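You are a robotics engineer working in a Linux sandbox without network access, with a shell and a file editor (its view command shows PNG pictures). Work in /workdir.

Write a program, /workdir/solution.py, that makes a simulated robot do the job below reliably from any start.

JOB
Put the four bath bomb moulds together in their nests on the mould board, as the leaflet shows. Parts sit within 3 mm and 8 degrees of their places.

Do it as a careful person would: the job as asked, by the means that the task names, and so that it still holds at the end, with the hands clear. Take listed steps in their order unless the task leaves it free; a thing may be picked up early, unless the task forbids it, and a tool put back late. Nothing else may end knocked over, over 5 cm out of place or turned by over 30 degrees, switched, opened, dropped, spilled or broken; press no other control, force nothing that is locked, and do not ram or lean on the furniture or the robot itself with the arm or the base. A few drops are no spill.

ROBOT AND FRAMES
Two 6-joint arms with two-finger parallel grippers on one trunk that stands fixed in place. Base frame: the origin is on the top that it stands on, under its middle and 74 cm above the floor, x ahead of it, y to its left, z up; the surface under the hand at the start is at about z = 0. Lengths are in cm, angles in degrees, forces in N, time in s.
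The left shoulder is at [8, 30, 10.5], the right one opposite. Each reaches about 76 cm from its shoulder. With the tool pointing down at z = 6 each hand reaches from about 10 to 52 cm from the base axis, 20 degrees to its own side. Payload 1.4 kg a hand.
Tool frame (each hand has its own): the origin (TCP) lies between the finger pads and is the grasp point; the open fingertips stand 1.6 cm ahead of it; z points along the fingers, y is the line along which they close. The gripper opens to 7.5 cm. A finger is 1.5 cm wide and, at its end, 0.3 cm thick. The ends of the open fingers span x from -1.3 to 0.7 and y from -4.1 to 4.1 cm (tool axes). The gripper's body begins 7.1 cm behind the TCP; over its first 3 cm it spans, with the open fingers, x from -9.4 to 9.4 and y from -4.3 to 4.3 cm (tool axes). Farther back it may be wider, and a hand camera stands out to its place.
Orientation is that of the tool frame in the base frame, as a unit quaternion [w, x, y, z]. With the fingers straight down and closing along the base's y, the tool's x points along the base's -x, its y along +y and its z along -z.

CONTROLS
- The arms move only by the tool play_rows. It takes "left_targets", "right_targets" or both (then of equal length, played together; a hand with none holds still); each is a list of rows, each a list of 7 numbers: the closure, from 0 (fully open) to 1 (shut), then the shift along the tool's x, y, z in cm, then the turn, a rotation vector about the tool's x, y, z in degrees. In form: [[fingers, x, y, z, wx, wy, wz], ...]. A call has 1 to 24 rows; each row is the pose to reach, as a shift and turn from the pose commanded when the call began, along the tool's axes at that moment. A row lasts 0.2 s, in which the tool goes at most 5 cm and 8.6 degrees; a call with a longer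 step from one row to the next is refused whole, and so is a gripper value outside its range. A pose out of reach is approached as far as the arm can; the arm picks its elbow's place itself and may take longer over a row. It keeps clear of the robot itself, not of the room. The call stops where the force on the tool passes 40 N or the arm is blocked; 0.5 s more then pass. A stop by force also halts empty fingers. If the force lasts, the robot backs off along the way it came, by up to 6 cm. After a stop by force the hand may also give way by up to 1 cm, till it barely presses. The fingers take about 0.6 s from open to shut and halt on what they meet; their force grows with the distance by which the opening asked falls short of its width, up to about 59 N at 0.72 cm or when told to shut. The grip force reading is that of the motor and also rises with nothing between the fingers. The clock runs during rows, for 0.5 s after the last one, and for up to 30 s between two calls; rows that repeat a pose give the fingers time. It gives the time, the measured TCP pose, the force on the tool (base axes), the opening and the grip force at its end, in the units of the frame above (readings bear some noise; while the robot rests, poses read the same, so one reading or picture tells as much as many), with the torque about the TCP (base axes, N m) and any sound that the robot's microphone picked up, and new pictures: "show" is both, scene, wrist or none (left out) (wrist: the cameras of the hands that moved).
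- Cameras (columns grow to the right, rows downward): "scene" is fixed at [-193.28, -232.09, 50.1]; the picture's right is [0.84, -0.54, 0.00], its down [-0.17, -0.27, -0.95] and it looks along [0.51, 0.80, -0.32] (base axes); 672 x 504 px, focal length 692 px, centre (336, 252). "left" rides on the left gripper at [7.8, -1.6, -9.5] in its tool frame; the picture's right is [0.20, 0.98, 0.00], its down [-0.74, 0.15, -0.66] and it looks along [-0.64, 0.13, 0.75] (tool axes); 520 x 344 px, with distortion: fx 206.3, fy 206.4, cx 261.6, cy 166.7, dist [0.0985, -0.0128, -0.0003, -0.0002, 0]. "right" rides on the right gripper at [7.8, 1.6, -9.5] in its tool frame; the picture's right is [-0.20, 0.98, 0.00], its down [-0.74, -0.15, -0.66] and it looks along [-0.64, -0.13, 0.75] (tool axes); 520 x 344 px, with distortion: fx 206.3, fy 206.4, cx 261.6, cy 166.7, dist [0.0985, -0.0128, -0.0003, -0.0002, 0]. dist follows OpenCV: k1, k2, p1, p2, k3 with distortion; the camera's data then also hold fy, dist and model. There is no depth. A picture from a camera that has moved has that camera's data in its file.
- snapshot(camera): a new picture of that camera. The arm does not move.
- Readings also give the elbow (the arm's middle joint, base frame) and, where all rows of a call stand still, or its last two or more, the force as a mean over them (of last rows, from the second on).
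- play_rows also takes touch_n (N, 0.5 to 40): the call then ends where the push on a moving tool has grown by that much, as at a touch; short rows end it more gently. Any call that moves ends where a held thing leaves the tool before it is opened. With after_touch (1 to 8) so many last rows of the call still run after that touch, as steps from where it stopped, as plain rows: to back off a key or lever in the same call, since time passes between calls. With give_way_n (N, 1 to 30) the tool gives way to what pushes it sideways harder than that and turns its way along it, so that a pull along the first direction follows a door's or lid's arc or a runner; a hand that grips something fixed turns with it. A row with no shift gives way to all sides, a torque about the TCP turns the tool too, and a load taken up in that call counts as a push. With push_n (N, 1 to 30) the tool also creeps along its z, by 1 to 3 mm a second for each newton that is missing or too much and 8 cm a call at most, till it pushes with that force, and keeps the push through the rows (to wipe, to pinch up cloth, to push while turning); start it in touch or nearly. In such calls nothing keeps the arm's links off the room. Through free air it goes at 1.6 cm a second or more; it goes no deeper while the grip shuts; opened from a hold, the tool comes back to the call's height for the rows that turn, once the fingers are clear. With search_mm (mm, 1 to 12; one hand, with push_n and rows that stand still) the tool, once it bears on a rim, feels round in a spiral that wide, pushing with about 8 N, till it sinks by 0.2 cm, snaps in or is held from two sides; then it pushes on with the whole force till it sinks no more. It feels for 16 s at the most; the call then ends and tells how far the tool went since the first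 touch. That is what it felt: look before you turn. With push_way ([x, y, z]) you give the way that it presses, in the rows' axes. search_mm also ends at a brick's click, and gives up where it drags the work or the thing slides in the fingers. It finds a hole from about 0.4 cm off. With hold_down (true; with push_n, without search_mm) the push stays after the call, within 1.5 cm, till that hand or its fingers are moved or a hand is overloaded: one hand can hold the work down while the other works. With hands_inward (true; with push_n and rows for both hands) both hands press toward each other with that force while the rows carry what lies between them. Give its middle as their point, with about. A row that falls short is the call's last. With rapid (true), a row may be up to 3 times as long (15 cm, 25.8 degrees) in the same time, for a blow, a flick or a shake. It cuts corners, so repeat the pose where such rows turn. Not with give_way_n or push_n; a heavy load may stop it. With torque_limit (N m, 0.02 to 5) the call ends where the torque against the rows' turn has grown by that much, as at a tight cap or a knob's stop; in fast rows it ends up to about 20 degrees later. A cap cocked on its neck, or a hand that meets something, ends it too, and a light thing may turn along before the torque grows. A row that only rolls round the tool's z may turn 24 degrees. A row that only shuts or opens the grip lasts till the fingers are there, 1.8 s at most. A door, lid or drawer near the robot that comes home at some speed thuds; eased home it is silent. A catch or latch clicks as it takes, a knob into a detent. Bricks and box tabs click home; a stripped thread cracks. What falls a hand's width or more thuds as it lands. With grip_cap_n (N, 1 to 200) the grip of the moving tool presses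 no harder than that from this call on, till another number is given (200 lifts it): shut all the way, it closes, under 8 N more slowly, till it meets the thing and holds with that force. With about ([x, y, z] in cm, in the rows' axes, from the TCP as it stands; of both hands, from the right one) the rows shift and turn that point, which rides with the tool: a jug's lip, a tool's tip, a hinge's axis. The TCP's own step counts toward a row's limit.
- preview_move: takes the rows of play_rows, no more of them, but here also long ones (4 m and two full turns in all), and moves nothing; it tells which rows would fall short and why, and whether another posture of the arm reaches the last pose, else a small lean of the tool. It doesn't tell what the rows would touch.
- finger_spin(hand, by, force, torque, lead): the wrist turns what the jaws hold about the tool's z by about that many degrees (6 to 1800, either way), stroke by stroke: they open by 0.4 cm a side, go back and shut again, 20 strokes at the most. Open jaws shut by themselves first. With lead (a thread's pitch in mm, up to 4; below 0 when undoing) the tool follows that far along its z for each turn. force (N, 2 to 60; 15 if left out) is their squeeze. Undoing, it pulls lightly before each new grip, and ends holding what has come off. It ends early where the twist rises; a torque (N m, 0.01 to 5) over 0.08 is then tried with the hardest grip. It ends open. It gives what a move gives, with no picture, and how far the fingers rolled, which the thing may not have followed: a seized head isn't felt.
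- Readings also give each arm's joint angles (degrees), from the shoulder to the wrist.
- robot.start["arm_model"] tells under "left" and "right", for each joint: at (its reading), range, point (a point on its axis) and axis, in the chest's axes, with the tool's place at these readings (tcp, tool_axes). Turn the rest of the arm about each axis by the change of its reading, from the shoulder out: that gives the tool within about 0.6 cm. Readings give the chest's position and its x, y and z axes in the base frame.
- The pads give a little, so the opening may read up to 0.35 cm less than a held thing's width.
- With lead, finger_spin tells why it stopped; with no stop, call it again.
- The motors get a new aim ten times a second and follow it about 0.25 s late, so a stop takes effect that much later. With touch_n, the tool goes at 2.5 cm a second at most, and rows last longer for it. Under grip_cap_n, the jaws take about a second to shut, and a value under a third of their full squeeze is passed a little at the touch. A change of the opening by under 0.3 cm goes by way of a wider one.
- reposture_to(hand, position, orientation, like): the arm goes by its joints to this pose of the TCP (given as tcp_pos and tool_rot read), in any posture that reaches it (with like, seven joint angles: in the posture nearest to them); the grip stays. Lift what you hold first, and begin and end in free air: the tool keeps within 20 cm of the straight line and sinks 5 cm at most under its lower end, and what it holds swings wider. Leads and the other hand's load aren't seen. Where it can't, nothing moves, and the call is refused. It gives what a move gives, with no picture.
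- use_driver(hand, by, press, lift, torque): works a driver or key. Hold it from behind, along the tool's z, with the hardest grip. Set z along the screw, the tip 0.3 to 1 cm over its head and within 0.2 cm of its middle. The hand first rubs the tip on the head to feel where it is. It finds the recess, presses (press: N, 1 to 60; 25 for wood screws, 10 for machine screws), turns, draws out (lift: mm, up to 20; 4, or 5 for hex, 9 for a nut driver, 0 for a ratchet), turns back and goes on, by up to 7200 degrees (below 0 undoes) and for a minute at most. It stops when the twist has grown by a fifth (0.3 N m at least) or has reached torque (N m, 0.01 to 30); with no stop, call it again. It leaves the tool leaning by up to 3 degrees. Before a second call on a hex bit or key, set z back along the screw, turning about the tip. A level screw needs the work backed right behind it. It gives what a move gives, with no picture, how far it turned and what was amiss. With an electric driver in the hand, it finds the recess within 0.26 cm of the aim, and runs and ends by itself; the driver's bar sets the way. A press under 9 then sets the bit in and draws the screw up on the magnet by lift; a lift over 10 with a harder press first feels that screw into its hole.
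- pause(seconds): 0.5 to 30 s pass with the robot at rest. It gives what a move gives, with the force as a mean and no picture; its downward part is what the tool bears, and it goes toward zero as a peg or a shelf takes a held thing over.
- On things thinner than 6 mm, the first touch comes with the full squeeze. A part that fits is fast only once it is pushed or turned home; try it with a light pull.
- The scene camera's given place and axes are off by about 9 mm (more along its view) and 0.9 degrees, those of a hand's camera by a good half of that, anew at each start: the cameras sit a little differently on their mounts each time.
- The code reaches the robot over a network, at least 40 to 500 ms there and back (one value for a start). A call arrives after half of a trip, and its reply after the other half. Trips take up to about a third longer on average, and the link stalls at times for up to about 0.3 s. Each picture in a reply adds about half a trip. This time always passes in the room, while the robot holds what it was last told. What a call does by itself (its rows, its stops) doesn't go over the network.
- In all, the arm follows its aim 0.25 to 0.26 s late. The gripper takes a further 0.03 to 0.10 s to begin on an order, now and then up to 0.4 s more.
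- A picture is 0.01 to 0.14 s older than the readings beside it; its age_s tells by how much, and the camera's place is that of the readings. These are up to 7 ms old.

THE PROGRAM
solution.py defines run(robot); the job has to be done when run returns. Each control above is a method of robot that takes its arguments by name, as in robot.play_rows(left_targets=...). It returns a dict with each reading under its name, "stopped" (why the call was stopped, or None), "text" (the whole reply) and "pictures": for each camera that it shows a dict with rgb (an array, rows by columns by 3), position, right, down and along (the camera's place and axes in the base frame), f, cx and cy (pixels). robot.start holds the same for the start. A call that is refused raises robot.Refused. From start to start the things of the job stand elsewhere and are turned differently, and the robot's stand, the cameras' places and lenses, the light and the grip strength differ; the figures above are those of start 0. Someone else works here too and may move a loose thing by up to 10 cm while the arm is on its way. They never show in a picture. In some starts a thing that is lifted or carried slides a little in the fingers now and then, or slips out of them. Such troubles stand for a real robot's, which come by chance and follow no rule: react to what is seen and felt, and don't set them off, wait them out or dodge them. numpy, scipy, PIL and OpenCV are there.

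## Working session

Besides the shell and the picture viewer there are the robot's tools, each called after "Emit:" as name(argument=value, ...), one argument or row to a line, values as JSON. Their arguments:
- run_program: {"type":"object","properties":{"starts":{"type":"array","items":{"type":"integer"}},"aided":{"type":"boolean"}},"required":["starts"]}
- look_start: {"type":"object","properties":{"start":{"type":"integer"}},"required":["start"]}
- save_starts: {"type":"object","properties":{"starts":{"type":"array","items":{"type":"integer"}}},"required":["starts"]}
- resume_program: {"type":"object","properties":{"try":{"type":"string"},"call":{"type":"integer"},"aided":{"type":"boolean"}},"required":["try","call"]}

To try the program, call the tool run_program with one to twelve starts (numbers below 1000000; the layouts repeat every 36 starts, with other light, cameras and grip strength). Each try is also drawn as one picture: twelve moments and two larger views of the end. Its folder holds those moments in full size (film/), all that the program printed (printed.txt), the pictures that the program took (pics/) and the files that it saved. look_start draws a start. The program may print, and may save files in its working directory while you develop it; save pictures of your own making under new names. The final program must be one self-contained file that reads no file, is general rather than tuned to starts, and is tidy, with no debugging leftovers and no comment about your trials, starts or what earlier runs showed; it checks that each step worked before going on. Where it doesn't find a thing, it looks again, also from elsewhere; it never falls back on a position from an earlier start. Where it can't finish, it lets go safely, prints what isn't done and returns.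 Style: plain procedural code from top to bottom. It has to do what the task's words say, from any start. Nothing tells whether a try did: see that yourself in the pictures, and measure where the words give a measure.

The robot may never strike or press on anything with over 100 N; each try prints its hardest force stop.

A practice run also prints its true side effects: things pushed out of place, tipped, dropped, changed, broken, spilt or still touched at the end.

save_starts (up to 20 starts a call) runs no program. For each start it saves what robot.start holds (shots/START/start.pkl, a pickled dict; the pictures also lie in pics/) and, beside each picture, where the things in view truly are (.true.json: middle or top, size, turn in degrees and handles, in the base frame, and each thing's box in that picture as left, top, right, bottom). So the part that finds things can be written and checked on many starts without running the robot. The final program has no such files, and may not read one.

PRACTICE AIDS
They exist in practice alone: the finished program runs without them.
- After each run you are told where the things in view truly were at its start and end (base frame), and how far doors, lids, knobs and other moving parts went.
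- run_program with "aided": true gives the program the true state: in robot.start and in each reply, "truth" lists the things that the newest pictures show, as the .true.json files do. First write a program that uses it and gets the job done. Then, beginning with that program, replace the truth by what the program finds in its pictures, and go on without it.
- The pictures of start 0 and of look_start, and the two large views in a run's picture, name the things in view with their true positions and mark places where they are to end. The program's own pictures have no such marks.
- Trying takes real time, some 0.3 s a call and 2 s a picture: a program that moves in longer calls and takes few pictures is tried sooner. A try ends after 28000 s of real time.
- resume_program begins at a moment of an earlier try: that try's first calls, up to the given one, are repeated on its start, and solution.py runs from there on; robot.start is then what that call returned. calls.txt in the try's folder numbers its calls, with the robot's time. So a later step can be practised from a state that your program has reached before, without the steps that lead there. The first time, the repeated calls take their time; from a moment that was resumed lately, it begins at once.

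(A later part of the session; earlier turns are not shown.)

```bash
cd /workdir; cat src/b_see.py
```

```text
# ---------------------------------------------------------------- what is known

def new_world(robot):
    """The arms, and a filter with room for each arm's errors and each thing's pose."""
    S = Record(robot=robot, arms={}, things={}, slots={}, views=[], leaflet=None, done=[],
               failed=[], shunned=[], lost=set(), astray=set(), slack=0.0)
    for k, name in enumerate(SHAPES):
        S.slots[name] = slice(42 + 6 * k, 48 + 6 * k)
    S.state = np.zeros(42 + 6 * len(SHAPES))
    S.cov = np.diag(np.r_[ARM_SPREAD, ARM_SPREAD, np.zeros(6 * len(SHAPES))] ** 2)
    for k, hand in enumerate(HANDS):
        picture = robot.start["pictures"][hand]
        base = np.add(robot.start["arm_model"][hand]["point"][0], robot.start["chest position"])
        base[2] = robot.start["chest position"][2]
        lens = Record(focal=np.array([picture["f"], picture["fy"]]), dist=np.array(picture["dist"], float),
                      centre=np.array([picture["cx"], picture["cy"]]), size=picture["rgb"].shape[1::-1])
        lens.rays = pixel_rays(lens)
        arm = Record(hand=hand, base=base, slot=slice(21 * k, 21 * k + 21), lens=lens, held=None,
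                     closure=0.0, sag=np.zeros(6), in_step=False)
        take_readings(arm, robot.start)
        axes = np.array([picture["right"], picture["down"], picture["along"]]).T
        arm.mount = inv(forward(arm, arm.q)) @ pose(Rotation.from_matrix(axes).as_matrix(), picture["position"])
        arm.aim = arm.seen_at = arm.q
        S.arms[hand] = arm
    return S


def take_readings(arm, reply):
    w, x, y, z = reply[arm.hand + "_tool_rot"]
    arm.q = inverse(arm, pose(Rotation.from_quat([x, y, z, w]).as_matrix(), reply[arm.hand + "_tcp_pos"]))
    arm.opening = reply[arm.hand + "_grip_width"]


def set_thing(S, name, on, T, spread):
    """Note a thing at T in the frame of what it is on: the table, the board or a hand."""
    slot = S.slots[name]
    S.things[name] = Record(on=on, T=T)
    S.state[slot], S.cov[slot], S.cov[:, slot] = 0, 0, 0
    loosen(S, name, spread)


def loosen(S, name, spread):
    """Add doubt to a thing's pose: across, up, in tilt and in yaw (cm and degrees)."""
    across, up, tilt, yaw = spread
    yaw *= family_of(name) != "round"
    S.cov[S.slots[name], S.slots[name]] += np.diag(np.r_[across, across, up, rad([tilt, tilt, yaw])] ** 2)


def own_pose(S, name, state=None):
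    return S.things[name].T @ nudge((S.state if state is None else state)[S.slots[name]])


def where(S, name, state=None):
    """A thing's pose in the base frame."""
    on, state = S.things[name].on, S.state if state is None else state
    if on in HANDS:
        under = true_tool(S.arms[on], S.arms[on].q, state[S.arms[on].slot])
    else:
        under = own_pose(S, "board", state) if on == "board" else np.eye(4)
    return under @ own_pose(S, name, state)


def fade_wobble(S, arm, q):
    """The wobble that the last picture showed holds only near the posture it was taken in."""
    keep = np.exp(-length(q - arm.seen_at) / 0.5 - 0.02)
    slot = slice(arm.slot.stop - 6, arm.slot.stop)
    S.state[slot] *= keep
    S.cov[slot] *= keep
    S.cov[:, slot] *= keep
    S.cov[slot, slot] += np.diag(WOBBLE ** 2) * (1 - keep ** 2)
    arm.seen_at = q


def camera_pose(S, view, state=None):
    arm = view.arm
    return true_tool(arm, view.q, (S.state if state is None else state)[..., arm.slot]) @ arm.mount


# ---------------------------------------------------------------- pictures

def pixels(lens, points):
    """Where points in the camera's frame show in its picture."""
    xy = points[..., :2] / np.maximum(points[..., 2:], 0.01)
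    r2 = np.minimum((xy ** 2).sum(-1, keepdims=True), 3.5)
    return np.clip(lens.centre + lens.focal * xy * (1 + lens.dist[0] * r2 + lens.dist[1] * r2 ** 2), -3e3, 3e3)


def pixel_rays(lens):
    bent = (vector(*np.meshgrid(*map(np.arange, lens.size))) - lens.centre) / lens.focal
    xy = bent
    for _ in range(12):
        r2 = (xy ** 2).sum(-1, keepdims=True)
        xy = bent / (1 + lens.dist[0] * r2 + lens.dist[1] * r2 ** 2)
    return vector(xy[..., 0], xy[..., 1], 1.0).astype(np.float32)


def in_frame(lens, uv, border):
    return ((uv > border) & (uv < np.subtract(lens.size, border + 1))).all(-1)


def sample(image, uv):
    uv = np.asarray(uv, np.float32)
    return cv2.remap(image, uv[..., 0], uv[..., 1], cv2.INTER_LINEAR)


def mask_of(lens, test):
    """A picture's mask from a test on a coarse grid of its rays."""
    rays = lens.rays[1::3, 1::3]
    coarse = test(rays.reshape(-1, 3)).reshape(rays.shape[:2]).astype(np.uint8)
    return cv2.resize(coarse, lens.size, interpolation=cv2.INTER_NEAREST) > 0


def gripper_mask(arm, opening):
    return mask_of(arm.lens, lambda rays: hidden_by_gripper(opening, arm.mount[:3, 3], apply(arm.mount, 50 * rays)))


def make_view(arm, picture):
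    """A picture, white-balanced, with each pixel's colour as a point on the hue plane."""
    view = Record(arm=arm, q=arm.q, opening=arm.opening, rgb=picture["rgb"], free=~gripper_mask(arm, arm.opening))
    image = cv2.GaussianBlur(view.rgb.astype(np.float32), (0, 0), 0.6)
    shown = image[view.free][::7]
    bright = shown[shown.min(1) >= np.percentile(shown.min(1), 40)]
    view.image = image * np.float32(190 / np.maximum(np.median(bright, 0), 1))
    r, g, b = np.moveaxis((view.image + 8) / (view.image.sum(2, keepdims=True) + 24), 2, 0)
    view.chroma = vector((2 * r - g - b) / 6 ** 0.5, (g - b) / 2 ** 0.5).astype(np.float32)
    return view


def colour_mask(view, family, strength=0.055):
    hue, tolerance = rad(HUE[family])
    chroma = cv2.GaussianBlur(view.chroma, (0, 0), 0.7)
    near = abs(wrap(np.arctan2(chroma[..., 1], chroma[..., 0]) - hue)) < tolerance
    return near & (length(chroma) > strength) & (view.image.max(2) > 30)


def across_edges(image, uv, normal, reach):
    """The picture along short lines across edge points, in half pixels."""
    steps = np.arange(-reach - 1, reach + 1.1, 0.5)
    return steps[1:-1], sample(image, uv[:, None] + normal[:, None] * steps[:, None])


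def strongest(steps, strength, reach):
    """Offset and height of the best peak in each row, nearer ones preferred."""
    peaks = np.zeros_like(strength)
    middle = strength[:, 1:-1]
    peaks[:, 1:-1] = middle * ((middle >= strength[:, :-2]) & (middle > strength[:, 2:]))
    j = np.clip((peaks * np.exp(-(steps / reach) ** 2)).argmax(1), 1, len(steps) - 2)
    i = np.arange(len(j))
    a, b, c = strength[i, j - 1], strength[i, j], strength[i, j + 1]
    return steps[j] + 0.5 * np.clip(0.5 * (a - c) / np.minimum(a - 2 * b + c, -1e-6), -1, 1), peaks[i, j]


def edge_lines(lens, C, points, ways, outward):
    """Edge points in the picture, with normals that point off the thing."""
    uv = pixels(lens, apply(C, points))
    normal = (pixels(lens, apply(C, points + 0.01 * ways)) - uv)[:, ::-1] * [1, -1]
    normal /= length(normal)[:, None] + 1e-9
    off = pixels(lens, apply(C, points + 0.01 * outward)) - uv
    return uv, normal * np.where((normal * off).sum(1) < 0, -1, 1)[:, None]


def edge_errors(lens, C, points, found, normal):
    """Distances of edge points from the edges found, and their slopes for a nudge of the thing."""
    moved = C @ nudge(np.vstack([np.zeros(6), 1e-4 * np.eye(6)]))
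    errors = ((pixels(lens, apply(moved, points)) - found) * normal).sum(-1)
    return errors[0], (errors[1:] - errors[0]).T / 1e-4


def fit_mount(arm, views):
    """Find how the camera sits on the gripper from the outlines of the open fingers."""
    rows = [(np.add(a, s * np.subtract(b, a)), np.subtract(b, a), (0, side, 0)) for line, side in FINGER_EDGES
            for a, b in zip(line, line[1:]) for s in np.linspace(0.05, 0.95, 12)]
    points, ways, outward = np.array(rows).transpose(1, 0, 2)
    points, ways, outward = on_fingers(points, FULL_OPENING), on_fingers(ways, 0), on_fingers(outward, 0)
    image = np.mean([view.image.max(2) for view in views], 0)
    given = C = inv(arm.mount)
    prior = np.diag(np.r_[[0.5] * 3, [0.008] * 3] ** -2.0)
    for reach in (24, 24, 16, 16, 10, 10, 6, 6, 4, 4, 3, 3, 2, 2):
        uv, normal = edge_lines(arm.lens, C, points, ways, outward)
        steps, shade = across_edges(image, uv, normal, reach)
        offset, strength = strongest(steps, np.maximum(shade[:, 2:] - shade[:, :-2], 0), reach)
        for _ in range(2):
            error, J = edge_errors(arm.lens, C, points, uv + normal * offset[:, None], normal)
            J = J @ adjoint(C)
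            weight = np.clip((strength - 5) / 15, 0, 1) / (1 + (error / (0.3 * reach)) ** 2) / (0.5 * reach) ** 2
            pull = J.T @ (weight * error) + prior @ twist(C @ inv(given))
            C = nudge(-np.linalg.solve(J.T @ (J * weight[:, None]) + prior, pull)) @ C
    arm.mount = inv(C)


# ---------------------------------------------------------------- fitting known shapes

def in_camera(S, view, name, state=None):
    if S.things[name].on == view.arm.hand:
        return inv(view.arm.mount) @ own_pose(S, name, state)
    return inv(camera_pose(S, view, state)) @ where(S, name, state)


def visible_edges(S, view, name, state):
    """A thing's edge points in sight: their places, directions and outward ways, and which are on its outline."""
    shape, C, arm = SHAPES[name], in_camera(S, view, name, state), view.arm
    eye = inv(C)[:3, 3]
    a, b = (((eye - shape.points) * face).sum(1) > 0 for face in (shape.face, shape.other))
    seen = apply(C, shape.points)
    crease = a & b & (shape.ways[:, 2] == 0) & ~shape.thin
    k = np.flatnonzero(((a != b) | crease) & (seen[:, 2] > 1) & in_frame(arm.lens, pixels(arm.lens, seen), 6))
    outward = shape.face + shape.other
    k = k[~hidden_by_walls(shape.walls, eye, shape.points[k] + 0.004 * outward[k])]
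    k = k[~hidden_by_gripper(view.opening, arm.mount[:3, 3], apply(arm.mount, seen[k]))]
    if name != "board" and S.things[name].on == "table":
        camera = camera_pose(S, view, state)
        k = k[~hidden_by_scenery(S, camera[:3, 3], apply(camera, seen[k]))]
    for other in S.things:
        if other == name or (other == "board" and S.things[name].on != "board"):
            continue
        D = in_camera(S, view, other, state)
        middle = apply(D, [(0, 0, 2.5)])[0]
        if other == "board" or (length(np.cross(seen[k], middle)) < 4.5 * length(seen[k])).any():
            k = k[~hidden_by_walls(SHAPES[other].fat_walls, inv(D)[:3, 3], apply(inv(D), seen[k]))]
    beyond = eye + 3 * (shape.points[k] + 0.02 * outward[k] - eye)
    outline = (a[k] != b[k]) & ~hidden_by_walls(shape.walls, eye, beyond)
    if name == "board":
        if any(thing.on != "table" for thing in S.things.values()):
            outline &= ~shape.hollow[k] | (shape.other[k, 2] < 0)
        k, outline = k[outline], outline[outline]
    on_cap = (a[k] != b[k]) & (a[k] == (((eye - shape.points[k]) * outward[k]).sum(1) > 0))
    points = shape.points[k] - shape.bevel[k] * np.where(on_cap[:, None], shape.face[k], shape.other[k])
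    return Record(points=points, ways=shape.ways[k], outward=outward[k], outline=outline,
                  hollow=shape.hollow[k] & ~outline, blur=shape.bevel[k, 0] * ~outline)


def match_edges(view, name, C, edges, reach):
    """Look across a thing's edges for dark rims, for its colour's border or, close by, for any step."""
    uv, normal = edge_lines(view.arm.lens, C, edges.points, edges.ways, edges.outward)
    steps, shade = across_edges(view.image, uv, normal, reach)
    change = shade[:, 2:] - shade[:, :-2]
    if name == "board":
        strength = np.maximum(change.mean(2) - 6, 0)
    else:
        hue = rad(HUE[family_of(name)][0])
        colour = across_edges(view.chroma, uv, normal, reach + 1)[1] @ [np.cos(hue), np.sin(hue)]
        if reach > 3:
            strength = 500 * np.maximum(colour[:, 2:-4] - colour[:, 4:-2], 0) * edges.outline[:, None]
        else:
            border = np.clip((colour[:, :-6] - colour[:, 6:]) / (0.4 * abs(colour[:, :-6]) + 0.02), 0.3, 1)
            strength = length(change) / 1.7 * np.where(edges.outline[:, None], border, 1)
            strength *= ~edges.hollow[:, None] | (change.sum(2) < 0)
    offset, strength = strongest(steps, strength, reach)
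    offset += edges.outline * (0.26 if name == "board" else 0.45)
    return uv + normal * offset[:, None], normal, np.clip((strength - 2.5) / 7, 0, 1)


def state_slopes(S, view, name, state, camera_slopes):
    """How a thing's pose as the camera sees it changes with the filter's state."""
    slopes, on = np.zeros((6, len(state))), S.things[name].on
    slopes[:, S.slots[name]] = np.eye(6)
    if on == "board":
        slopes[:, S.slots["board"]] = adjoint(own_pose(S, name, state))
    if on != view.arm.hand:
        slopes[:, view.arm.slot] = -adjoint(in_camera(S, view, name, state)) @ camera_slopes
    return slopes


def fit_edges(S, view, names, reaches, start=None):
    """An iterated Kalman update on the things' edges. It changes nothing yet.

    Gives the new state and covariance, how surprising they are, and for each thing
    the number of edge points in sight and the share of them that fit.
    """
    lens, state = view.arm.lens, S.state if start is None else start
    varied = S.state + 1e-4 * np.eye(len(state))[view.arm.slot]
    camera_slopes = twist(inv(camera_pose(S, view)) @ camera_pose(S, view, varied)).T / 1e-4
    for step, reach in enumerate(reaches):
        if step in (0, len(reaches) - 3):
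            edges = {name: visible_edges(S, view, name, state) for name in names}
            fits = {name: (0, 0.0) for name in names}
        found = {name: match_edges(view, name, in_camera(S, view, name, state), edges[name], reach)
                 for name in names if len(edges[name].points) > 8}
        for _ in range(2):
            A, g = np.zeros_like(S.cov), np.zeros_like(state)
            for name, (spots, normal, sure) in found.items():
                points = edges[name].points
                C = in_camera(S, view, name, state)
                error, J = edge_errors(lens, C, points, spots, normal)
                weight = sure / (1 + (error / (0.25 * reach)) ** 2) / (0.3 * reach) ** 2
                weight *= min(1, 100 / (sure.sum() + 1))
                slopes = state_slopes(S, view, name, state, camera_slopes)
                A += slopes.T @ (J.T @ (J * weight[:, None])) @ slopes
                g -= slopes.T @ (J.T @ (weight * error))
                close = abs(error) < 0.6 + (5 + 70 * edges[name].blur) / length(C[:3, 3])
                fits[name] = (len(points), float(np.mean(close & (sure > 0.2))))
            spread = np.eye(len(state)) + A @ S.cov
            pull = np.linalg.solve(spread, g + A @ (state - S.state))
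            state = S.state + S.cov @ pull
    cov = np.linalg.solve(spread.T, S.cov)
    return Record(state=state, cov=(cov + cov.T) / 2, surprise=pull @ S.cov @ pull, fits=fits)


def fits_well(name, fit):
    count, share = fit.fits[name]
    return count >= 25 and share >= 0.55
< truncated lines 304-378 >
...and all(length(twist(inv(T) @ other) * [1, 1, 1, 1, 1, 8]) > 2.5 for other in distinct):
            distinct.append(T)
    return distinct[:5]


def locate(S, view, name, guesses, reaches, least_share, least_count=25):
    """Fit a thing from each guess (on, pose, spread) and note the best fit, if it is good.

    Where the thing has not moved since it was last seen, this also sharpens the arm's errors.
    """
    fade_wobble(S, view.arm, view.q)
    before, best = (S.things, S.state, S.cov), None
    for on, T, spread in guesses:
        S.things, S.state, S.cov = (kept.copy() for kept in before)
        set_thing(S, name, on, T, spread)
        fit = fit_edges(S, view, [name], reaches)
        count, share = fit.fits[name]
        if count >= least_count and share > least_share and fit.surprise < 35:
            least_share, best = share, (S.things, fit.state, fit.cov)
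            C = in_camera(S, view, name, fit.state)
            if share > 0.9:
                break
    S.things, S.state, S.cov = before
    if best is None:
        return False
    if name in S.things and S.things[name].on == best[0][name].on:
        change = inv(in_camera(S, view, name)) @ C
        rest = 0 if family_of(name) == "round" else wrap(yaw_of(change), period_of(name))
        alike = flat(0, 0, 0, rest - yaw_of(change))
        start = S.state.copy()
        start[S.slots[name]] = twist(nudge(start[S.slots[name]]) @ change @ alike)
        if length(change[:3, 3]) < 8 and abs(rest) < 0.3:
            fit = fit_edges(S, view, [name], (3, 2, 2), start)
            if fit.fits[name][1] > least_share - 0.1 and fit.surprise < 25:
                S.state, S.cov = fit.state, fit.cov
                return True
    S.things, S.state, S.cov = best
    return True


def find_board(S, view):
    bare = not any(thing.on == "board" for thing in S.things.values())
    guesses = [("table", T, (3, 0.03, 0.05, 8)) for T in board_guesses(S, view)]
    return locate(S, view, "board", guesses, (10, 8, 6, 4, 3, 2, 2), 0.85 if bare else 0.75, 170 if bare else 80)


def find_leaflet(S, views):
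    """Find the leaflet by its coloured drawings. Its frame is at the middle of its foot."""
    maps = [(inv(camera_pose(S, view)), view.arm.lens, view.free.astype(np.float32),
             {f: cv2.GaussianBlur(colour_mask(view, f, 0.04).astype(np.float32), (0, 0), 3) for f in DRAWINGS})
            for view in views if camera_pose(S, view)[0, 2] > 0.2]

    def scores(poses):
        total = 0
        for family, spots in DRAWINGS.items():
            left, up = np.transpose(spots)
            points = apply(poses, vector(up * np.sin(LEAFLET_TILT), left, up * np.cos(LEAFLET_TILT)))
            colour, shown = 0, 0.3
            for back, lens, free, colours in maps:
                uv = pixels(lens, apply(back, points))
                colour, shown = colour + sample(colours[family] * free, uv), shown + sample(free, uv)
            total = total + (colour / shown).sum(1)
        return total

    best = S.leaflet
    if best is None:
        poses = flat(*np.reshape(np.meshgrid(np.arange(28, 56, 1.5), np.arange(-60, 45, 1.2), 0, 0), (4, -1)))
        best = poses[scores(poses).argmax()]
    for step in (0.8, 0.5, 0.25):
        x, y, yaw = np.reshape(np.meshgrid(*[np.arange(-3, 4) * step] * 3), (3, -1))
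        poses = best @ flat(x, y, 0, yaw / 20)
        best = poses[scores(poses).argmax()]
    if scores(best[None])[0] < 3.5:
        return False
    S.leaflet = best
    return True


def silhouette(lens, name, C, origin=(0, 0), size=None):
    mask = np.zeros((size or lens.size)[::-1], np.uint8)
    for outer, _, low, high, *_ in SHAPES[name].prisms:
        rings = vector(outer[:, 0], outer[:, 1], np.array([[low], [high]]))
        uv = np.int32(8 * (pixels(lens, apply(C, rings)) - origin))
        for ring in uv:
            cv2.fillPoly(mask, [ring], 1, shift=3)
        for side in np.stack([uv[0], uv[1], np.roll(uv[1], 1, 0), np.roll(uv[0], 1, 0)], 1):
            cv2.fillConvexPoly(mask, side, 1, shift=3)
    return mask > 0


def find_blobs(S, view, family, known=()):
    """Patches of a family's colour on the table, apart from the parts that are held, seated or known."""
    lens, camera = view.arm.lens, camera_pose(S, view)
    free = view.free & ~mask_of(lens, lambda rays: hidden_by_scenery(
        S, camera[:3, 3], on_level(camera, rays, 2.0)))
    for name, thing in S.things.items():
        if name != "board" and (thing.on == view.arm.hand or name in S.done or name in known):
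            C, margin = in_camera(S, view, name), 5 if thing.on != "table" else 9
            if C[2, 3] > 3:
                free &= cv2.dilate(silhouette(lens, name, C).astype(np.uint8), np.ones((margin, margin))) == 0
    mask = cv2.morphologyEx((colour_mask(view, family) & free).astype(np.uint8), cv2.MORPH_CLOSE, np.ones((3, 3)))
    for other in HUE:
        if other != family:
            free &= ~colour_mask(view, other)
    blobs = []
    for contour in cv2.findContours(mask, cv2.RETR_EXTERNAL, cv2.CHAIN_APPROX_SIMPLE)[0]:
        if cv2.contourArea(contour) > 100:
            filled = cv2.drawContours(np.zeros_like(mask), [contour], -1, 1, -1)
            filled = cv2.morphologyEx(filled, cv2.MORPH_OPEN, np.ones((3, 3))) > 0
            if filled.sum() > 100:
                blobs.append(make_blob(view, camera, filled, free))
    return [blob for blob in blobs if blob.reach < 60 and 3 < blob.area < 70]


def make_blob(view, camera, mask, free):
    """A patch cut out of a picture, with the mask of where it could have shown and how whole it is."""
    lens, (x, y, w, h) = view.arm.lens, cv2.boundingRect(mask.astype(np.uint8))
    pad = max(w, h) // 2
    window = np.s_[y:y + h + 2 * pad, x:x + w + 2 * pad]
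    blob = Record(view=view, camera=camera, origin=(x - pad, y - pad), ray=lens.rays[mask].mean(0),
                  mask=np.pad(mask, pad)[window], free=np.pad(free | mask, pad)[window],
                  rays=np.pad(lens.rays, ((pad, pad), (pad, pad), (0, 0)), "edge")[window])
    blob.whole = blob.free[cv2.dilate(blob.mask.astype(np.uint8), np.ones((5, 5))) > blob.mask].mean()
    blob.at = on_level(camera, blob.ray[None], 2.0)[0]
    blob.reach = length(blob.at - camera[:3, 3])
    blob.area = mask.sum() * (blob.reach / lens.focal[0]) ** 2 / length(blob.ray) ** 3
    return blob


def draw_on(blob, name, T):
    """What would show of a part at T in a blob's window: its mask, the share of it and the overlap."""
    drawn = silhouette(blob.view.arm.lens, name, inv(blob.camera) @ T, blob.origin, blob.mask.shape[::-1])
    shown = drawn & blob.free
    return shown, shown.sum() / (drawn.sum() + 1), (shown & blob.mask).sum() / (shown | blob.mask).sum()


def on_level(camera, rays, z):
    """Where rays of a camera meet a level plane; those that miss it end far off."""
    ways = rays @ camera[:3, :3].T
    return camera[:3, 3] + ways * ((z - camera[2, 3]) / np.minimum(ways[:, 2], -0.05))[:, None]


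def match_upright(blob, name):
    """How well an upright part covers a blob at each turn: a list of (overlap, pose), the best first."""
    camera, period, matches = blob.camera, period_of(name), []
    height = (TRAY_FLOOR + HEIGHT[kind_of(name)]) / 2
    aim, middle = (on_level(camera, blob.ray[None], z)[0] for z in (0.0, height))
    for yaw in np.arange(0, period - 0.01, rad(12 + 20 * (period < 0.6))):
        for _ in range(3 if matches else 5):
            T = flat(*middle, yaw) @ inv(middle_of(name))
            shown, share, overlap = draw_on(blob, name, T)
            if shown.sum() < 20:
                return sorted(matches, key=lambda match: -match[0])
            way = middle - camera[:3, 3]
            way += (aim - on_level(camera, blob.rays[shown].mean(0)[None], 0.0)[0]) * -way[2] / camera[2, 3]
            scale = np.sqrt(shown.sum() / blob.mask.sum()) * (1 - 0.5 / np.sqrt(blob.mask.sum()))
            level = np.clip(camera[2, 3] + scale * way[2], height - 1.0, height + 1.5)
            middle = camera[:3, 3] + way * (level - camera[2, 3]) / way[2]
        if share > 0.6:
            matches.append((overlap, T))
    return sorted(matches, key=lambda match: -match[0])


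def find_parts(S, view, wanted, least_whole=0.5):
    """Look for upright loose parts in a picture and note those found. Gives their names."""
    found, camera = [], camera_pose(S, view)
    wanted = [name for name in wanted if name not in S.done and name not in S.astray]
    for family in sorted({family_of(name) for name in wanted}):
        loose = [name for name in kin_of(family) if name not in S.done and name != view.arm.held]
        offers = []
        for blob in find_blobs(S, view, family):
            if blob.whole < least_whole:
                continue
            matches = {name: match_upright(blob, name) for name in loose}
            best = max([match[0][0] for match in matches.values() if match], default=0)
            offers += [(match[0][0], name, match, blob) for name, match in matches.items()
                       if match and match[0][0] > max(0.74, best - 0.02) and name in wanted]
        taken = []
        for best, name, matches, blob in sorted(offers, key=lambda offer: -offer[0]):
            if name in found or any(blob is other for other in taken):
                continue
            poses = []
            for overlap, T in matches:
                if overlap > best - 0.04 and all(abs(wrap(yaw_of(T) - yaw_of(other), period_of(name)))
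                                                 > rad(20) for other in poses):
                    way = apply(T, [(0, 0, 2)])[0] - camera[:3, 3]
                    poses.append(pose(t=way * (TRAY_FLOOR / 2 - T[2, 3]) / way[2]) @ T)
            guesses = [("table", T, (1.5, 0.22, 0.1, 12)) for T in poses[:3]]
            if locate(S, view, name, guesses, (6, 5, 4, 3, 2, 2), 0.58, 35):
                found.append(name)
                taken.append(blob)
    return found


def find_in_seat(S, view, name):
    """Look whether a part has come to stand in its seat."""
    guesses = [("board", seat_of(name)[0], (0.12, 0.3, 2, 3))]
    ready = holder_of(name) in S.done or not holder_of(name)
    return ready and locate(S, view, name, guesses, (4, 3, 2, 2), 0.72, 50)


def find_stray(S, view, name, spot):
    """Of the patches of a part's colour that no other part accounts for, the one nearest to a spot."""
    blobs = find_blobs(S, view, family_of(name), [other for other in kin_of(name) if other != name])
    return min(blobs, key=lambda blob: length(blob.at - spot), default=None)


def meeting_point(eyes, points):
    """The point nearest to the lines from the eyes through the points."""
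    ways = np.subtract(points, eyes) / length(np.subtract(points, eyes))[:, None]
    across = 1.003 * np.eye(3) - ways[:, :, None] * ways[:, None]
    return np.linalg.solve(across.sum(0), np.einsum("kij,kj->i", across, points))


def stances_of(name):
    """Poses of a part about its middle that cover all the ways it can lie."""
    tilts = (0, 22, 45, 68, 90) + (107, 130, 155, 180) * (len(flips_of(name)) == 1)
    return [pose(turn(2, heading) @ turn(1, tilt) @ turn(2, roll)) @ inv(middle_of(name)) for tilt in rad(tilts)
            for heading in np.linspace(0, 2 * np.pi, int(1 + 19 * np.sin(tilt)), endpoint=False)
            for roll in np.linspace(0, period_of(name), int(np.ceil(period_of(name) / rad(31))), endpoint=False)]


def match_stances(blobs, name):
    """How well a part covers its blobs from several sides in each stance: (overlap, pose), the best first."""
    eyes, matches = [blob.camera[:3, 3] for blob in blobs], []
    centre = meeting_point(eyes, [blob.at for blob in blobs])
    for stance in stances_of(name):
        middles, overlaps = [centre] * len(blobs), [0] * len(blobs)
        for _, (k, blob) in product(range(3), enumerate(blobs)):
            shown, share, overlaps[k] = draw_on(blob, name, pose(t=middles[k]) @ stance)
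            if share > 0.1:
                depth = (centre - eyes[k]) @ blob.camera[:3, 2]
                middles[k] = middles[k] + blob.camera[:3, :3] @ (blob.ray - blob.rays[shown].mean(0)) * depth
        matches.append((np.mean(overlaps), pose(t=meeting_point(eyes, middles)) @ stance))
    return sorted(matches, key=lambda match: -match[0])


def right_way_round(S, view, name):
    """Evidence, from -1 to 1, that a cup's end in sight is as expected: darker inside the rim only if open."""
    C, outline = in_camera(S, view, name), outline_of(family_of(name))
    rings = np.array([grow(outline, 0.22), grow(outline, -0.3)])
    rings = np.hstack([rings + s * (np.roll(rings, 1, 1) - rings) for s in (0.25, 0.5, 0.75)])
    for z, sign in ((0, -1), (HEIGHT["cup"], 1)):
        eye = inv(C)[:3, 3] - (0, 0, z)
        uv = pixels(view.arm.lens, apply(C, vector(rings[..., 0], rings[..., 1], z)))
        rim, inside = sample(view.image.mean(2), uv) + 5
        shown = sample(view.free.astype(np.uint8), uv).all(0)
        if sign * eye[2] > 0.2 * length(eye) and shown.mean() > 0.3:
            return sign * np.clip(np.median(abs(np.log(inside / rim))[shown]) / 0.1 - 1.8, -1, 1)
    return 0


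def fit_stance(S, views, name, T):
    """Fit a part's edges in several pictures: its pose, the points that fit, those in sight and a score."""
    before, slot = (S.things, S.state, S.cov), S.slots[name]
    S.things, S.state, S.cov = (kept.copy() for kept in before)
    for reaches, spread in (((8, 6, 4, 3, 3), (0.5, 0.5, 8, 10)), ((3, 2, 2), (0.1, 0.1, 1.5, 1.5))):
        set_thing(S, name, "table", T, spread)
        good = count = evidence = 0
        for view in views:
            loosen(S, name, (0.2, 0.2, 0.5, 0.5))
            fit = fit_edges(S, view, [name], reaches)
            S.state[slot], S.cov[slot, slot] = fit.state[slot], fit.cov[slot, slot]
            good, count = good + np.prod(fit.fits[name]), count + fit.fits[name][0]
            evidence += right_way_round(S, view, name) if kind_of(name) == "cup" else 0
        T = where(S, name)
    S.things, S.state, S.cov = before
    return T, good, count, good - 0.6 * count + 20 * evidence


def find_stance(S, blobs, name):
    """Work out from pictures from several sides how a part lies, and note it."""
    matches = [T for overlap, T in match_stances(blobs, name)[:18] if overlap > 0.6]
    fits = [fit_stance(S, [blob.view for blob in blobs], name, T) for T in matches]
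    T, good, count, _ = max(fits, key=lambda fit: fit[3], default=(None, 0, 0, 0))
    if good < max(0.65 * count, 60):
        return False
    T = min((T @ flip for flip in flips_of(name)), key=tilt_of)
    board = where(S, "board")
    if length((T @ middle_of(name) - board @ seat_of(name)[0])[:2, 3]) < 2.5:
        set_thing(S, name, "board", inv(board) @ T, (0.3, 0.3, 2, 2))
    else:
        set_thing(S, name, "table", T, (0.3, 0.3, 2, 2))
    S.astray.add(name)
    if tilt_of(T) < rad(4) and T[2, 3] < TRAY_FLOOR + 0.4:
        S.astray.remove(name)
    return True
```

```bash
cd /workdir; cat src/c_move.py
```

```text
# ---------------------------------------------------------------- keeping clear

def arm_balls(arm, q, opening):
    """Balls that cover the hand and, after those, the arm: centres, radii and how many are the hand's."""
    (shoulder, elbow, wrist, centre), T = arm_points(arm, q)
    body = np.vstack([BODY_BALLS, (*arm.mount[:3, 3], 2.0)])
    pitch = q[..., 1:4].sum(-1)
    motor = vector(-np.cos(pitch) * np.cos(q[..., 0]), -np.cos(pitch) * np.sin(q[..., 0]), np.sin(pitch))
    links = [centre, centre + 3 * motor, centre + 6.5 * motor, wrist, (2 * wrist + elbow) / 3,
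             (wrist + 2 * elbow) / 3, elbow, (elbow + shoulder) / 2]
    points = [apply(T, on_fingers(FINGER_POINTS, opening)), apply(T, body[:, :3]), np.stack(links, -2)]
    radii = np.r_[np.zeros(2 * len(FINGER_POINTS)), body[:, 3], 3.3, 3.3, 3.3, 3.8, 3.8, 3.8, 5, 4.5]
    return np.concatenate(points, -2), radii, len(radii) - len(links)


def posts_of(S, name):
    """Upright cylinders that cover a part: x, y, radius, top."""
    T, height = where(S, name), HEIGHT[kind_of(name)]
    if tilt_of(T) > 0.2:
        x, y, z = apply(T, [(0, 0, height / 2)])[0]
        return [(x, y, 3.8, z + 3)]
    x, y, z = T[:3, 3]
    if kind_of(name) == "plunger":
        return [(x, y, 2.5, z + 1.6), (x, y, 1.35, z + height)]
    return [(x, y, 2.5 if kind_of(name) == "base" else 2.9, z + height)]


def post_gaps(points, posts):
    x, y, radius, top = np.transpose(posts)
    out = np.hypot(points[..., :1] - x, points[..., 1:2] - y) - radius
    up = points[..., 2:] - top
    return (np.hypot(np.maximum(out, 0), np.maximum(up, 0)) + np.minimum(np.maximum(out, up), 0)).min(-1)


def hull_gaps(points, corners):
    planes = ConvexHull(corners).equations
    return (points @ planes[:, :3].T + planes[:, 3]).max(-1)


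def load_points(name):
    """Points round the bottom and the top of a part."""
    top = 1.3 if kind_of(name) == "plunger" else 2.8
    return np.vstack([np.c_[polygon(2.8, 10), np.zeros(10)], np.c_[polygon(top, 6), [HEIGHT[kind_of(name)]] * 6]])


def body_gaps(S, arm, points, on_hand):
    """How far points of an arm are from the mast and the feet of the arms."""
    posts = [(-0.5, 0, 3.5, 99), (-0.9, 0, 7, 4.6), (*S.arms[HANDS[arm.hand == "left"]].base[:2], 8, 16)]
    own = post_gaps(points, [(*arm.base[:2], 6, 15)]) + 99 * (np.arange(points.shape[-2]) >= on_hand)
    return np.minimum(post_gaps(points, posts), own)


def clearance(S, arm, q, opening, skip=(), load=None, other_parked=True):
    """The room left, beyond a safe margin, at these true joint angles; and the lowest point's height."""
    points, radii, on_hand = arm_balls(arm, q, opening)
    floor = np.full(len(radii), 1.0)
    floor[[0, 1, len(FINGER_POINTS), len(FINGER_POINTS) + 1]] = -1.0
    if load is not None:
        points = np.concatenate([apply(forward(arm, q), load), points], -2)
        radii, floor = np.r_[np.zeros(len(load)), radii], np.r_[np.full(len(load), -1.0), floor]
        on_hand += len(load)
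    other = S.arms[HANDS[arm.hand == "left"]]
    gaps = [points[..., 2] - floor, (body_gaps(S, arm, points, on_hand) + radii + 1.2) / 2]
    posts = [post for name, thing in S.things.items() if name != "board" and name not in skip
             and thing.on not in HANDS for post in posts_of(S, name)]
    if posts:
        gaps.append(post_gaps(points, posts) - 0.5)
    if "board" not in skip:
        gaps.append(hull_gaps(points, apply(where(S, "board"), box_corners((-9, -9, -5), (9, 9, RIM_TOP)))) - 0.2)
    gaps += [(hull_gaps(points, apply(S.leaflet, corners)) + radii) / 2 - 0.15 for corners in leaflet_boxes()]
    gaps.append(S.leaflet[0, 3] + 22 - points[..., 0])
    other_q = inverse(other, from_polar(other, home_of(other))) if other_parked else other.q
    centres, sizes, _ = arm_balls(other, other_q, other.opening)
    for centre, size in zip(centres[-15:], sizes[-15:]):
        gaps.append(length(points - centre) - size - 4)
    return (np.min(gaps, 0) - radii).min(-1) + S.slack, (points[..., 2] - radii).min(-1)


def joint_room(q):
    return np.minimum(q - JOINT_LOW, JOINT_HIGH - q).min(-1)


def pose_costs(S, arm, T, opening, skip=()):
    """How awkward tool poses are; infinite where out of reach or too near to anything."""
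    q = inverse(arm, T)
    room = joint_room(q - S.state[arm.slot][:6]) - rad(1)
    costs, ok = np.full(room.shape, np.inf), room > 0
    if ok.any():
        gap = clearance(S, arm, q[ok], np.broadcast_to(opening, ok.shape)[ok], skip)[0]
        costs[ok] = np.where(gap > 0, 3 * np.exp(-np.maximum(gap, 0) / 0.55) + 1.5 * np.exp(-room[ok] / rad(4))
                             + 0.05 * q[ok][:, 5] ** 2 + 0.3 * q[ok][:, 4] ** 2, np.inf)
    return costs


# ---------------------------------------------------------------- moving

def to_polar(arm, T):
    """A tool pose about the arm's axis: bearing, radius, height, yaw, lean, bank and outward tilt."""
    x, y, _ = T[:3, 3] - arm.base
    bearing = np.arctan2(y, x)
    yaw, pitch, bank = Rotation.from_matrix(turn(2, -bearing) @ T[:3, :3] @ DOWN).as_euler("ZYX")
    return np.array([bearing, np.hypot(x, y), T[2, 3], yaw, -pitch, bank, 0])


def from_polar(arm, polar):
    bearing, radius, z, yaw, lean, bank, tilt = np.moveaxis(np.asarray(polar, float), -1, 0)
    R = turn(2, bearing) @ turn(1, -tilt) @ turn(2, yaw) @ turn(1, -lean) @ turn(0, bank) @ DOWN
    return pose(R, vector(arm.base[0] + radius * np.cos(bearing), arm.base[1] + radius * np.sin(bearing), z))


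def polar_gap(a, b):
    return length((b - a) * [(a[1] + b[1]) / 2, 1, 1, 12, 15, 15, 15])


def path_through(arm, corners):
    legs = [np.linspace(a, b, int(polar_gap(a, b) / 1.5) + 2)[1:] for a, b in zip(corners, corners[1:])]
    return from_polar(arm, np.vstack([corners[:1]] + legs))


def rows_for(arm, poses):
    steps = twist(inv(forward(arm, arm.aim)) @ poses)
    for before, turned in zip(steps[:, 3:], steps[1:, 3:]):
        if length(turned - before) > np.pi:
            turned *= 1 - 2 * np.pi / length(turned)
    rows = np.c_[np.full(len(steps), arm.closure), steps[:, :3], np.degrees(steps[:, 3:])]
    return {arm.hand + "_targets": rows.tolist()}


def kept_from(S, arm, q):
    """Which of these joint commands the robot's own guard would cut short. It is asked only near its body."""
    q = q[np.linspace(0, len(q) - 1, min(len(q), 24)).round().astype(int)]
    points, radii, on_hand = arm_balls(arm, q, arm.opening)
    short = None
    if (body_gaps(S, arm, points, on_hand) - radii).min() < 3:
        with suppress(S.robot.Refused):
            preview = S.robot.preview_move(**rows_for(arm, forward(arm, q)))
            short = re.search(r"fall short: row ([\d, ]+)", preview["text"])
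    return np.isin(np.arange(1, len(q) + 1), list(map(int, re.findall(r"\d+", short[1]))) if short else [])


def clear_paths(S, arm, goal, opening):
    """Paths to a goal that keep clear: first the shortest that are high enough to pass over any part."""
    a, b = to_polar(arm, tool_now(S, arm)), to_polar(arm, goal)
    load = apply(own_pose(S, arm.held), load_points(arm.held)) if arm.held else None
    random, routes, others = np.random.default_rng(0), [[a, b]], []
    for k in range(500):
        height, radius, tilt = random.uniform((8, 18, -0.3), (20, 55, 0.4))
        vias = np.array([a, b])
        vias[:, 1] = np.clip(vias[:, 1], min(radius, 22), radius)
        vias[:, 2] = np.maximum(vias[:, 2], height)
        vias[:, 6] = max(tilt, 0) * (k % 3 > 0)
        if k % 2:
            vias += random.normal(0, (0.15, 3, 1.5, 0.2, 0.1, 0, 0), (2, 7))
        routes.append([a, *vias, b])
    for route in sorted(routes, key=lambda route: sum(map(polar_gap, route, route[1:]))):
        path = path_through(arm, route)
        q = inverse(arm, path)
        room = joint_room(q - S.state[arm.slot][:6])
        if room.min() < min(room[0], room[-1], rad(2)) - 0.005:
            continue
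        gap, lowest = clearance(S, arm, q, opening, load=load, other_parked=False)
        way = np.r_[0, np.cumsum(length(np.diff(path[:, :3, 3], axis=0)))]
        spare = gap - np.minimum(1.2, np.minimum(gap[0] + 0.15 * way, gap[-1] + 0.15 * (way[-1] - way)))
        aside = [length(path[:, :2, 3] - path[end, :2, 3]) for end in (0, -1)]
        above = lowest - np.minimum(7, np.minimum(lowest[0] + 0.6 * aside[0], lowest[-1] + 0.6 * aside[1]))
        if spare.min() > -0.2 and above.min() > -1:
            yield path
        elif spare.min() > -0.2 or gap.min() > min(gap[0], gap[-1], 0) - 0.1:
            others.append((min(spare.min(), -0.2) + 0.1 * min(above.min(), 0), path))
    yield from (path for _, path in sorted(others, key=lambda other: -other[0]))


def plan_path(S, arm, goal, opening, onward=()):
    """A clear path to a goal that the robot's guard lets the arm follow, and go on from to further poses."""
    for _, path in zip(range(12), clear_paths(S, arm, goal, opening)):
        short = kept_from(S, arm, joints_for(S, arm, np.array([*path[1:], *onward])) + arm.sag)
        if not short.any():
            return path
        if short[-1]:
            break
    raise NoWay("there is no clear way for the %s arm" % arm.hand)


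def play(S, arm, poses, **options):
    """Play commanded poses as rows. A stop is trouble."""
    try:
        reply = S.robot.play_rows(**rows_for(arm, poses), **options)
    except S.robot.Refused as refusal:
        raise Trouble("a move was refused: %s" % refusal)
    take_readings(arm, reply)
    arm.aim = inverse(arm, poses[-1])
    if reply["stopped"] or "out of reach" in reply["text"]:
        arm.aim, arm.in_step = arm.q, False
        raise Trouble("the %s arm stopped: %s" % (arm.hand, reply["stopped"] or "it fell short"))
    return reply


def get_in_step(S, arm):
    """Go to a pose given outright, so that the commanded pose is known again."""
    T = raised(forward(arm, arm.aim), 0.3)
    x, y, z, w = Rotation.from_matrix(T[:3, :3]).as_quat()
    try:
        take_readings(arm, S.robot.reposture_to(hand=arm.hand, position=T[:3, 3].tolist(), orientation=[w, x, y, z]))
    except S.robot.Refused:
        return
    arm.aim, arm.in_step = inverse(arm, T), True


def stand(S, arm, **options):
    return play(S, arm, forward(arm, arm.aim)[None], **options)


def look(S, arm):
    return make_view(arm, stand(S, arm, show="wrist")["pictures"][arm.hand])


def set_opening(S, arm, opening):
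    arm.closure = float(np.clip(1 - opening / FULL_OPENING, 0, 1))
    stand(S, arm, grip_cap_n=GRIP_FORCE)


def drag(motion):
    """How far the command has to lead the joints against their friction in this motion."""
    return FRICTION * np.tanh(motion / rad(0.15))


def note_sag(arm, motion, trust):
    """What the joints trail their command by, beyond friction, is sag under their load."""
    arm.sag = np.clip(arm.sag + trust * (arm.aim - arm.q - drag(motion) - arm.sag), -rad(2), rad(2))


def follow(S, arm, path):
    """Run along true tool poses, starting and ending each call gently."""
    q = np.clip(joints_for(S, arm, path) + arm.sag, JOINT_LOW, JOINT_HIGH)
    q += (arm.aim - q[0]) * np.linspace(1, 0, len(q))[:, None]
    steps = twist(inv(forward(arm, q[:-1])) @ forward(arm, q[1:]))
    effort = np.r_[0, np.cumsum(np.maximum(length(steps[:, :3]) / 2.6, length(steps[:, 3:]) / rad(5.2)) + 1e-6)]
    marks = np.linspace(0, effort[-1], int(effort[-1] / 21) + 2)
    for start, end in zip(marks, marks[1:]):
        s = np.linspace(0, 1, int(end - start) + 4)[1:]
        at = start + (end - start) * s * s * (3 - 2 * s)
        play(S, arm, forward(arm, vector(*[np.interp(at, effort, angles) for angles in q.T])))
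    note_sag(arm, q[-1] - q[-2], 0.8)


def swing_to(S, arm, polar):
    follow(S, arm, path_through(arm, [to_polar(arm, tool_now(S, arm)), np.array(polar, float)]))


def home_of(arm):
    return np.array([rad(55) * np.sign(arm.base[1]), 22, 19, 0, rad(20), 0, 0])


def park(S, arm):
    if polar_gap(to_polar(arm, tool_now(S, arm)), home_of(arm)) > 5:
        follow(S, arm, plan_path(S, arm, from_polar(arm, home_of(arm)), arm.opening))


def travel(S, arm, goal, opening=None, onward=()):
    """Take an arm to a pose, with the other arm out of its way. The fingers narrow before, and widen after."""
    park(S, S.arms[HANDS[arm.hand == "left"]])
    fade_wobble(S, arm, joints_for(S, arm, goal))
    opening = opening or arm.opening
    path = plan_path(S, arm, goal, min(opening, arm.opening), onward)
    if opening < arm.opening - 0.1:
        set_opening(S, arm, opening)
    follow(S, arm, path)
    if not arm.in_step:
        get_in_step(S, arm)
    if opening > arm.opening + 0.1 and not arm.held:
        set_opening(S, arm, opening)


def creep(S, arm, goal, tolerance, tries, point=np.eye(4), free=True):
    """Bring a point that rides with the tool straight to a pose close by, making up for sag and friction."""
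    wanted = joints_for(S, arm, goal @ inv(point))
    if joint_room(wanted) < -rad(2):
        raise Trouble("the %s arm is at the end of its reach" % arm.hand)
    for _ in range(tries):
        q, start, end = arm.q, forward(arm, arm.q), forward(arm, wanted)
        step = twist(inv(start) @ end)
        if max(length(((end - start) @ point)[:3, 3] * (1, 1, 0.5)), 4 * length(step[3:])) < tolerance:
            break
        count = min(21, int(max(length(step[:3]) / 0.7, length(step[3:]) / rad(3))) + 1)
        path = inverse(arm, start @ nudge(np.minimum(np.arange(count + 2) / count, 1)[:, None] * step))
        path = np.clip(path + arm.sag + drag(wanted - q), JOINT_LOW, JOINT_HIGH)[count == 1:]
        if count > 1 and kept_from(S, arm, path).any():
            raise Trouble("the %s arm would come too near the robot's body" % arm.hand)
        play(S, arm, forward(arm, path))
        note_sag(arm, arm.q - q, 0.4 * free)


def raised(T, height):
    return pose(t=vector(0, 0, height)) @ T


# ---------------------------------------------------------------- looking round

def sweep(S, arm, bearings, lean):
    """Pictures from a ring so near to the arm's own axis that nothing on the table reaches it."""
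    for bearing in bearings:
        swing_to(S, arm, (rad(bearing) * np.sign(arm.base[1]), 22, 19, 0, rad(lean), 0, 0))
        S.views.append(look(S, arm))
    swing_to(S, arm, home_of(arm))


def survey(S):
    """Find the board and the leaflet, and with them the errors of both arms and their cameras."""
    for arm in S.arms.values():
        swing_to(S, arm, np.r_[to_polar(arm, tool_now(S, arm))[0], home_of(arm)[1:]])
        get_in_step(S, arm)
        swing_to(S, arm, home_of(arm))
    for bearings, lean in (((45, 15, -15, -45, -70), 15), ((30, 0, -30, -58), 28), ((30, 0, -30, -58), 10)):
        for arm in S.arms.values():
            sweep(S, arm, bearings, lean)
            views = [view for view in S.views if view.arm is arm]
            if len(views) == len(bearings):
                fit_mount(arm, views)
                for view in views:
                    view.free = ~gripper_mask(arm, view.opening)
        if sum(find_board(S, view) for view in S.views) and find_leaflet(S, S.views):
            return
        S.things = {}
    raise Trouble("the board or the leaflet is not to be seen")


def viewpoints(S, arm, spots):
    """Clear poses to look from, and how well each shows each spot."""
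    grid = np.meshgrid(rad(np.arange(-100, 101, 20)), (20, 28, 36, 44), (13, 18), rad([-95, -50, 0, 50, 95]),
                       rad([-15, 5, 25]), 0, 0)
    poses = from_polar(arm, np.reshape(grid, (7, -1)).T)
    poses = poses[pose_costs(S, arm, poses, FULL_OPENING) < 0.7]
    cameras = poses @ arm.mount
    seen = apply(inv(cameras), spots)
    uv = pixels(arm.lens, seen)
    room = cv2.distanceTransform(np.pad(~gripper_mask(arm, FULL_OPENING), 1).astype(np.uint8), cv2.DIST_L2, 3)
    whole = (seen[..., 2] > 1) & (sample(room, uv) > 3.5 * arm.lens.focal[0] / np.maximum(seen[..., 2], 1))
    steep = (cameras[:, 2:3, 3] - spots[:, 2]) / length(seen)
    return poses, whole * np.clip((55 - length(seen)) / 25, 0, 1) * np.clip((steep - 0.25) / 0.3, 0, 1)


def search(S, spots, interest, found, most):
    """Look from one place after another, at what is of most interest, until found(view) says so."""
    options = {hand: viewpoints(S, arm, spots) for hand, arm in S.arms.items()}
    interest = np.array(interest, float)
    for _ in range(most):
        gains = {}
        for hand, (poses, shows) in options.items():
            far = length(twist(inv(tool_now(S, S.arms[hand])) @ poses) * [1, 1, 1, 10, 10, 10])
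            gains[hand] = shows @ interest / (1 + far / 150)
        hand = max(gains, key=lambda hand: gains[hand].max(initial=0))
        if gains[hand].max(initial=0) == 0:
            break
        k, (poses, shows) = gains[hand].argmax(), options[hand]
        interest *= 1 - 0.85 * shows[k]
        shows[length(twist(inv(poses[k]) @ poses) * [1, 1, 1, 10, 10, 10]) < 9] = 0
        try:
            travel(S, S.arms[hand], poses[k], None if S.arms[hand].held else FULL_OPENING)
        except Trouble:
            continue
        S.views.append(look(S, S.arms[hand]))
        if found(S.views[-1]):
            return True
    return False


def table_spots(S):
    """A grid over the part of the table that belongs to the job."""
    x, y = np.reshape(np.meshgrid(np.arange(-40, 18, 3), np.arange(-54, 49, 3)), (2, -1))
    spots = apply(S.leaflet, vector(x, y, 2.0))
    outside = np.min([hull_gaps(spots, apply(S.leaflet, corners)) for corners in leaflet_boxes()], 0) > 1
    feet = [(0, 0, 6, 9)] + [(*arm.base[:2], 6, 9) for arm in S.arms.values()]
    return spots[outside & (post_gaps(spots, feet) > 0)]


def examine(S, name, blob):
    """Look at a stray patch of a part's colour from several sides. Tells whether it is that part."""
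    options = [(arm, *viewpoints(S, arm, blob.at[None])) for arm in S.arms.values()]
    arm, poses, shows = max(options, key=lambda option: option[2].sum() * (1 + (option[0] is blob.view.arm)))
    ways = (poses @ arm.mount)[:, :3, 3] - blob.at
    worth = shows[:, 0] * np.clip(22 / length(ways), 0, 1)
    ways /= length(ways)[:, None]
    blobs = []
    for _ in range(6):
        if len(blobs) == 4 or worth.max(initial=0) == 0:
            break
        k = worth.argmax()
        worth *= np.minimum(length(ways - ways[k]), 1)
        with suppress(Trouble):
            travel(S, arm, poses[k], FULL_OPENING)
            seen = find_stray(S, look(S, arm), name, blob.at)
            if seen is None or length(seen.at - blob.at) > 9:
                worth *= 0.5 * bool(blobs)
            else:
                blobs.append(seen)
    return len(blobs) > 1 and find_stance(S, blobs, name)


def search_parts(S):
    """Look for upright parts where the pictures so far showed the table least well."""
    spots = table_spots(S)
    interest = np.prod([1 - 0.7 * shown_in(S, view, spots) for view in S.views], 0)

    def found(view):
        find_parts(S, view, ORDER, 0.85)
        return all(name in S.things for name in ORDER)

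    search(S, spots, interest, found, 12)


def search_part(S, name):
    """Look for a part, however it lies: first about where it was last seen, then all over the table."""
    spots, examined = table_spots(S), []
    last = where(S, name)[:3, 3] if name in S.things else where(S, "board")[:3, 3]
    interest = 1 + 60 * np.exp(-(length(spots - last) / 11) ** 2) * (name in S.things)
    S.things.pop(name, None)
    S.lost.discard(name)
    if sum(failed[0] == name for failed in S.failed) > 1:
        S.astray.add(name)

    def found(view):
        if len(examined) > 1:
            S.astray.discard(name)
        if name in find_parts(S, view, ORDER, 0.85) or find_in_seat(S, view, name):
            return True
        blob = find_stray(S, view, name, last)
        if blob is None or blob.reach > 42 or length(spots - blob.at).min() > 7:
            return False
        if len(examined) > 5 or sum(length(blob.at - spot) < 6 for spot in examined) > 1:
            return False
        examined.append(blob.at)
        return examine(S, name, blob)

    if not search(S, spots, interest, found, 22):
        raise Missing("the %s is not to be seen" % name)


def search_board(S):
    """Look for the board about where it was last seen, then farther off."""
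    spots = table_spots(S)
    interest = 0.02 + np.exp(-(length(spots - where(S, "board")[:3, 3]) / 13) ** 2)
    if not search(S, spots, interest, lambda view: find_board(S, view), 14):
        raise Missing("the board is not to be seen")
    S.lost.discard("board")


def shown_in(S, view, spots):
    seen = apply(inv(camera_pose(S, view)), spots)
    free = cv2.erode(view.free.astype(np.uint8), np.ones((41, 41)), borderValue=0)
    return (seen[:, 2] > 1) & (length(seen) < 42) & (sample(free, pixels(view.arm.lens, seen)[None])[0] > 0)


def study_board(S):
    """Look at the board from several sides with each arm, which shows the arms' errors."""
    spots = apply(where(S, "board"), [(*at, RIM_TOP) for at in NEST.values()])
    for arm in S.arms.values():
        poses, shows = viewpoints(S, arm, spots)
        q, visited = inverse(arm, poses), [view.q for view in S.views if view.arm is arm]
        for _ in range(3):
            novelty = np.min([length((q - other) * [2, 2, 2, 1.5, 1.5, 0.7]) for other in visited], 0)
            worth = np.minimum(novelty, 1.5) * np.maximum(shows.sum(1) - 2.2, 0)
            if worth.max(initial=0) > 0:
                visited.append(q[worth.argmax()])
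                try:
                    travel(S, arm, poses[worth.argmax()])
                except Trouble:
                    continue
                S.views.append(look(S, arm))
                find_board(S, S.views[-1])
    find_leaflet(S, S.views)
```

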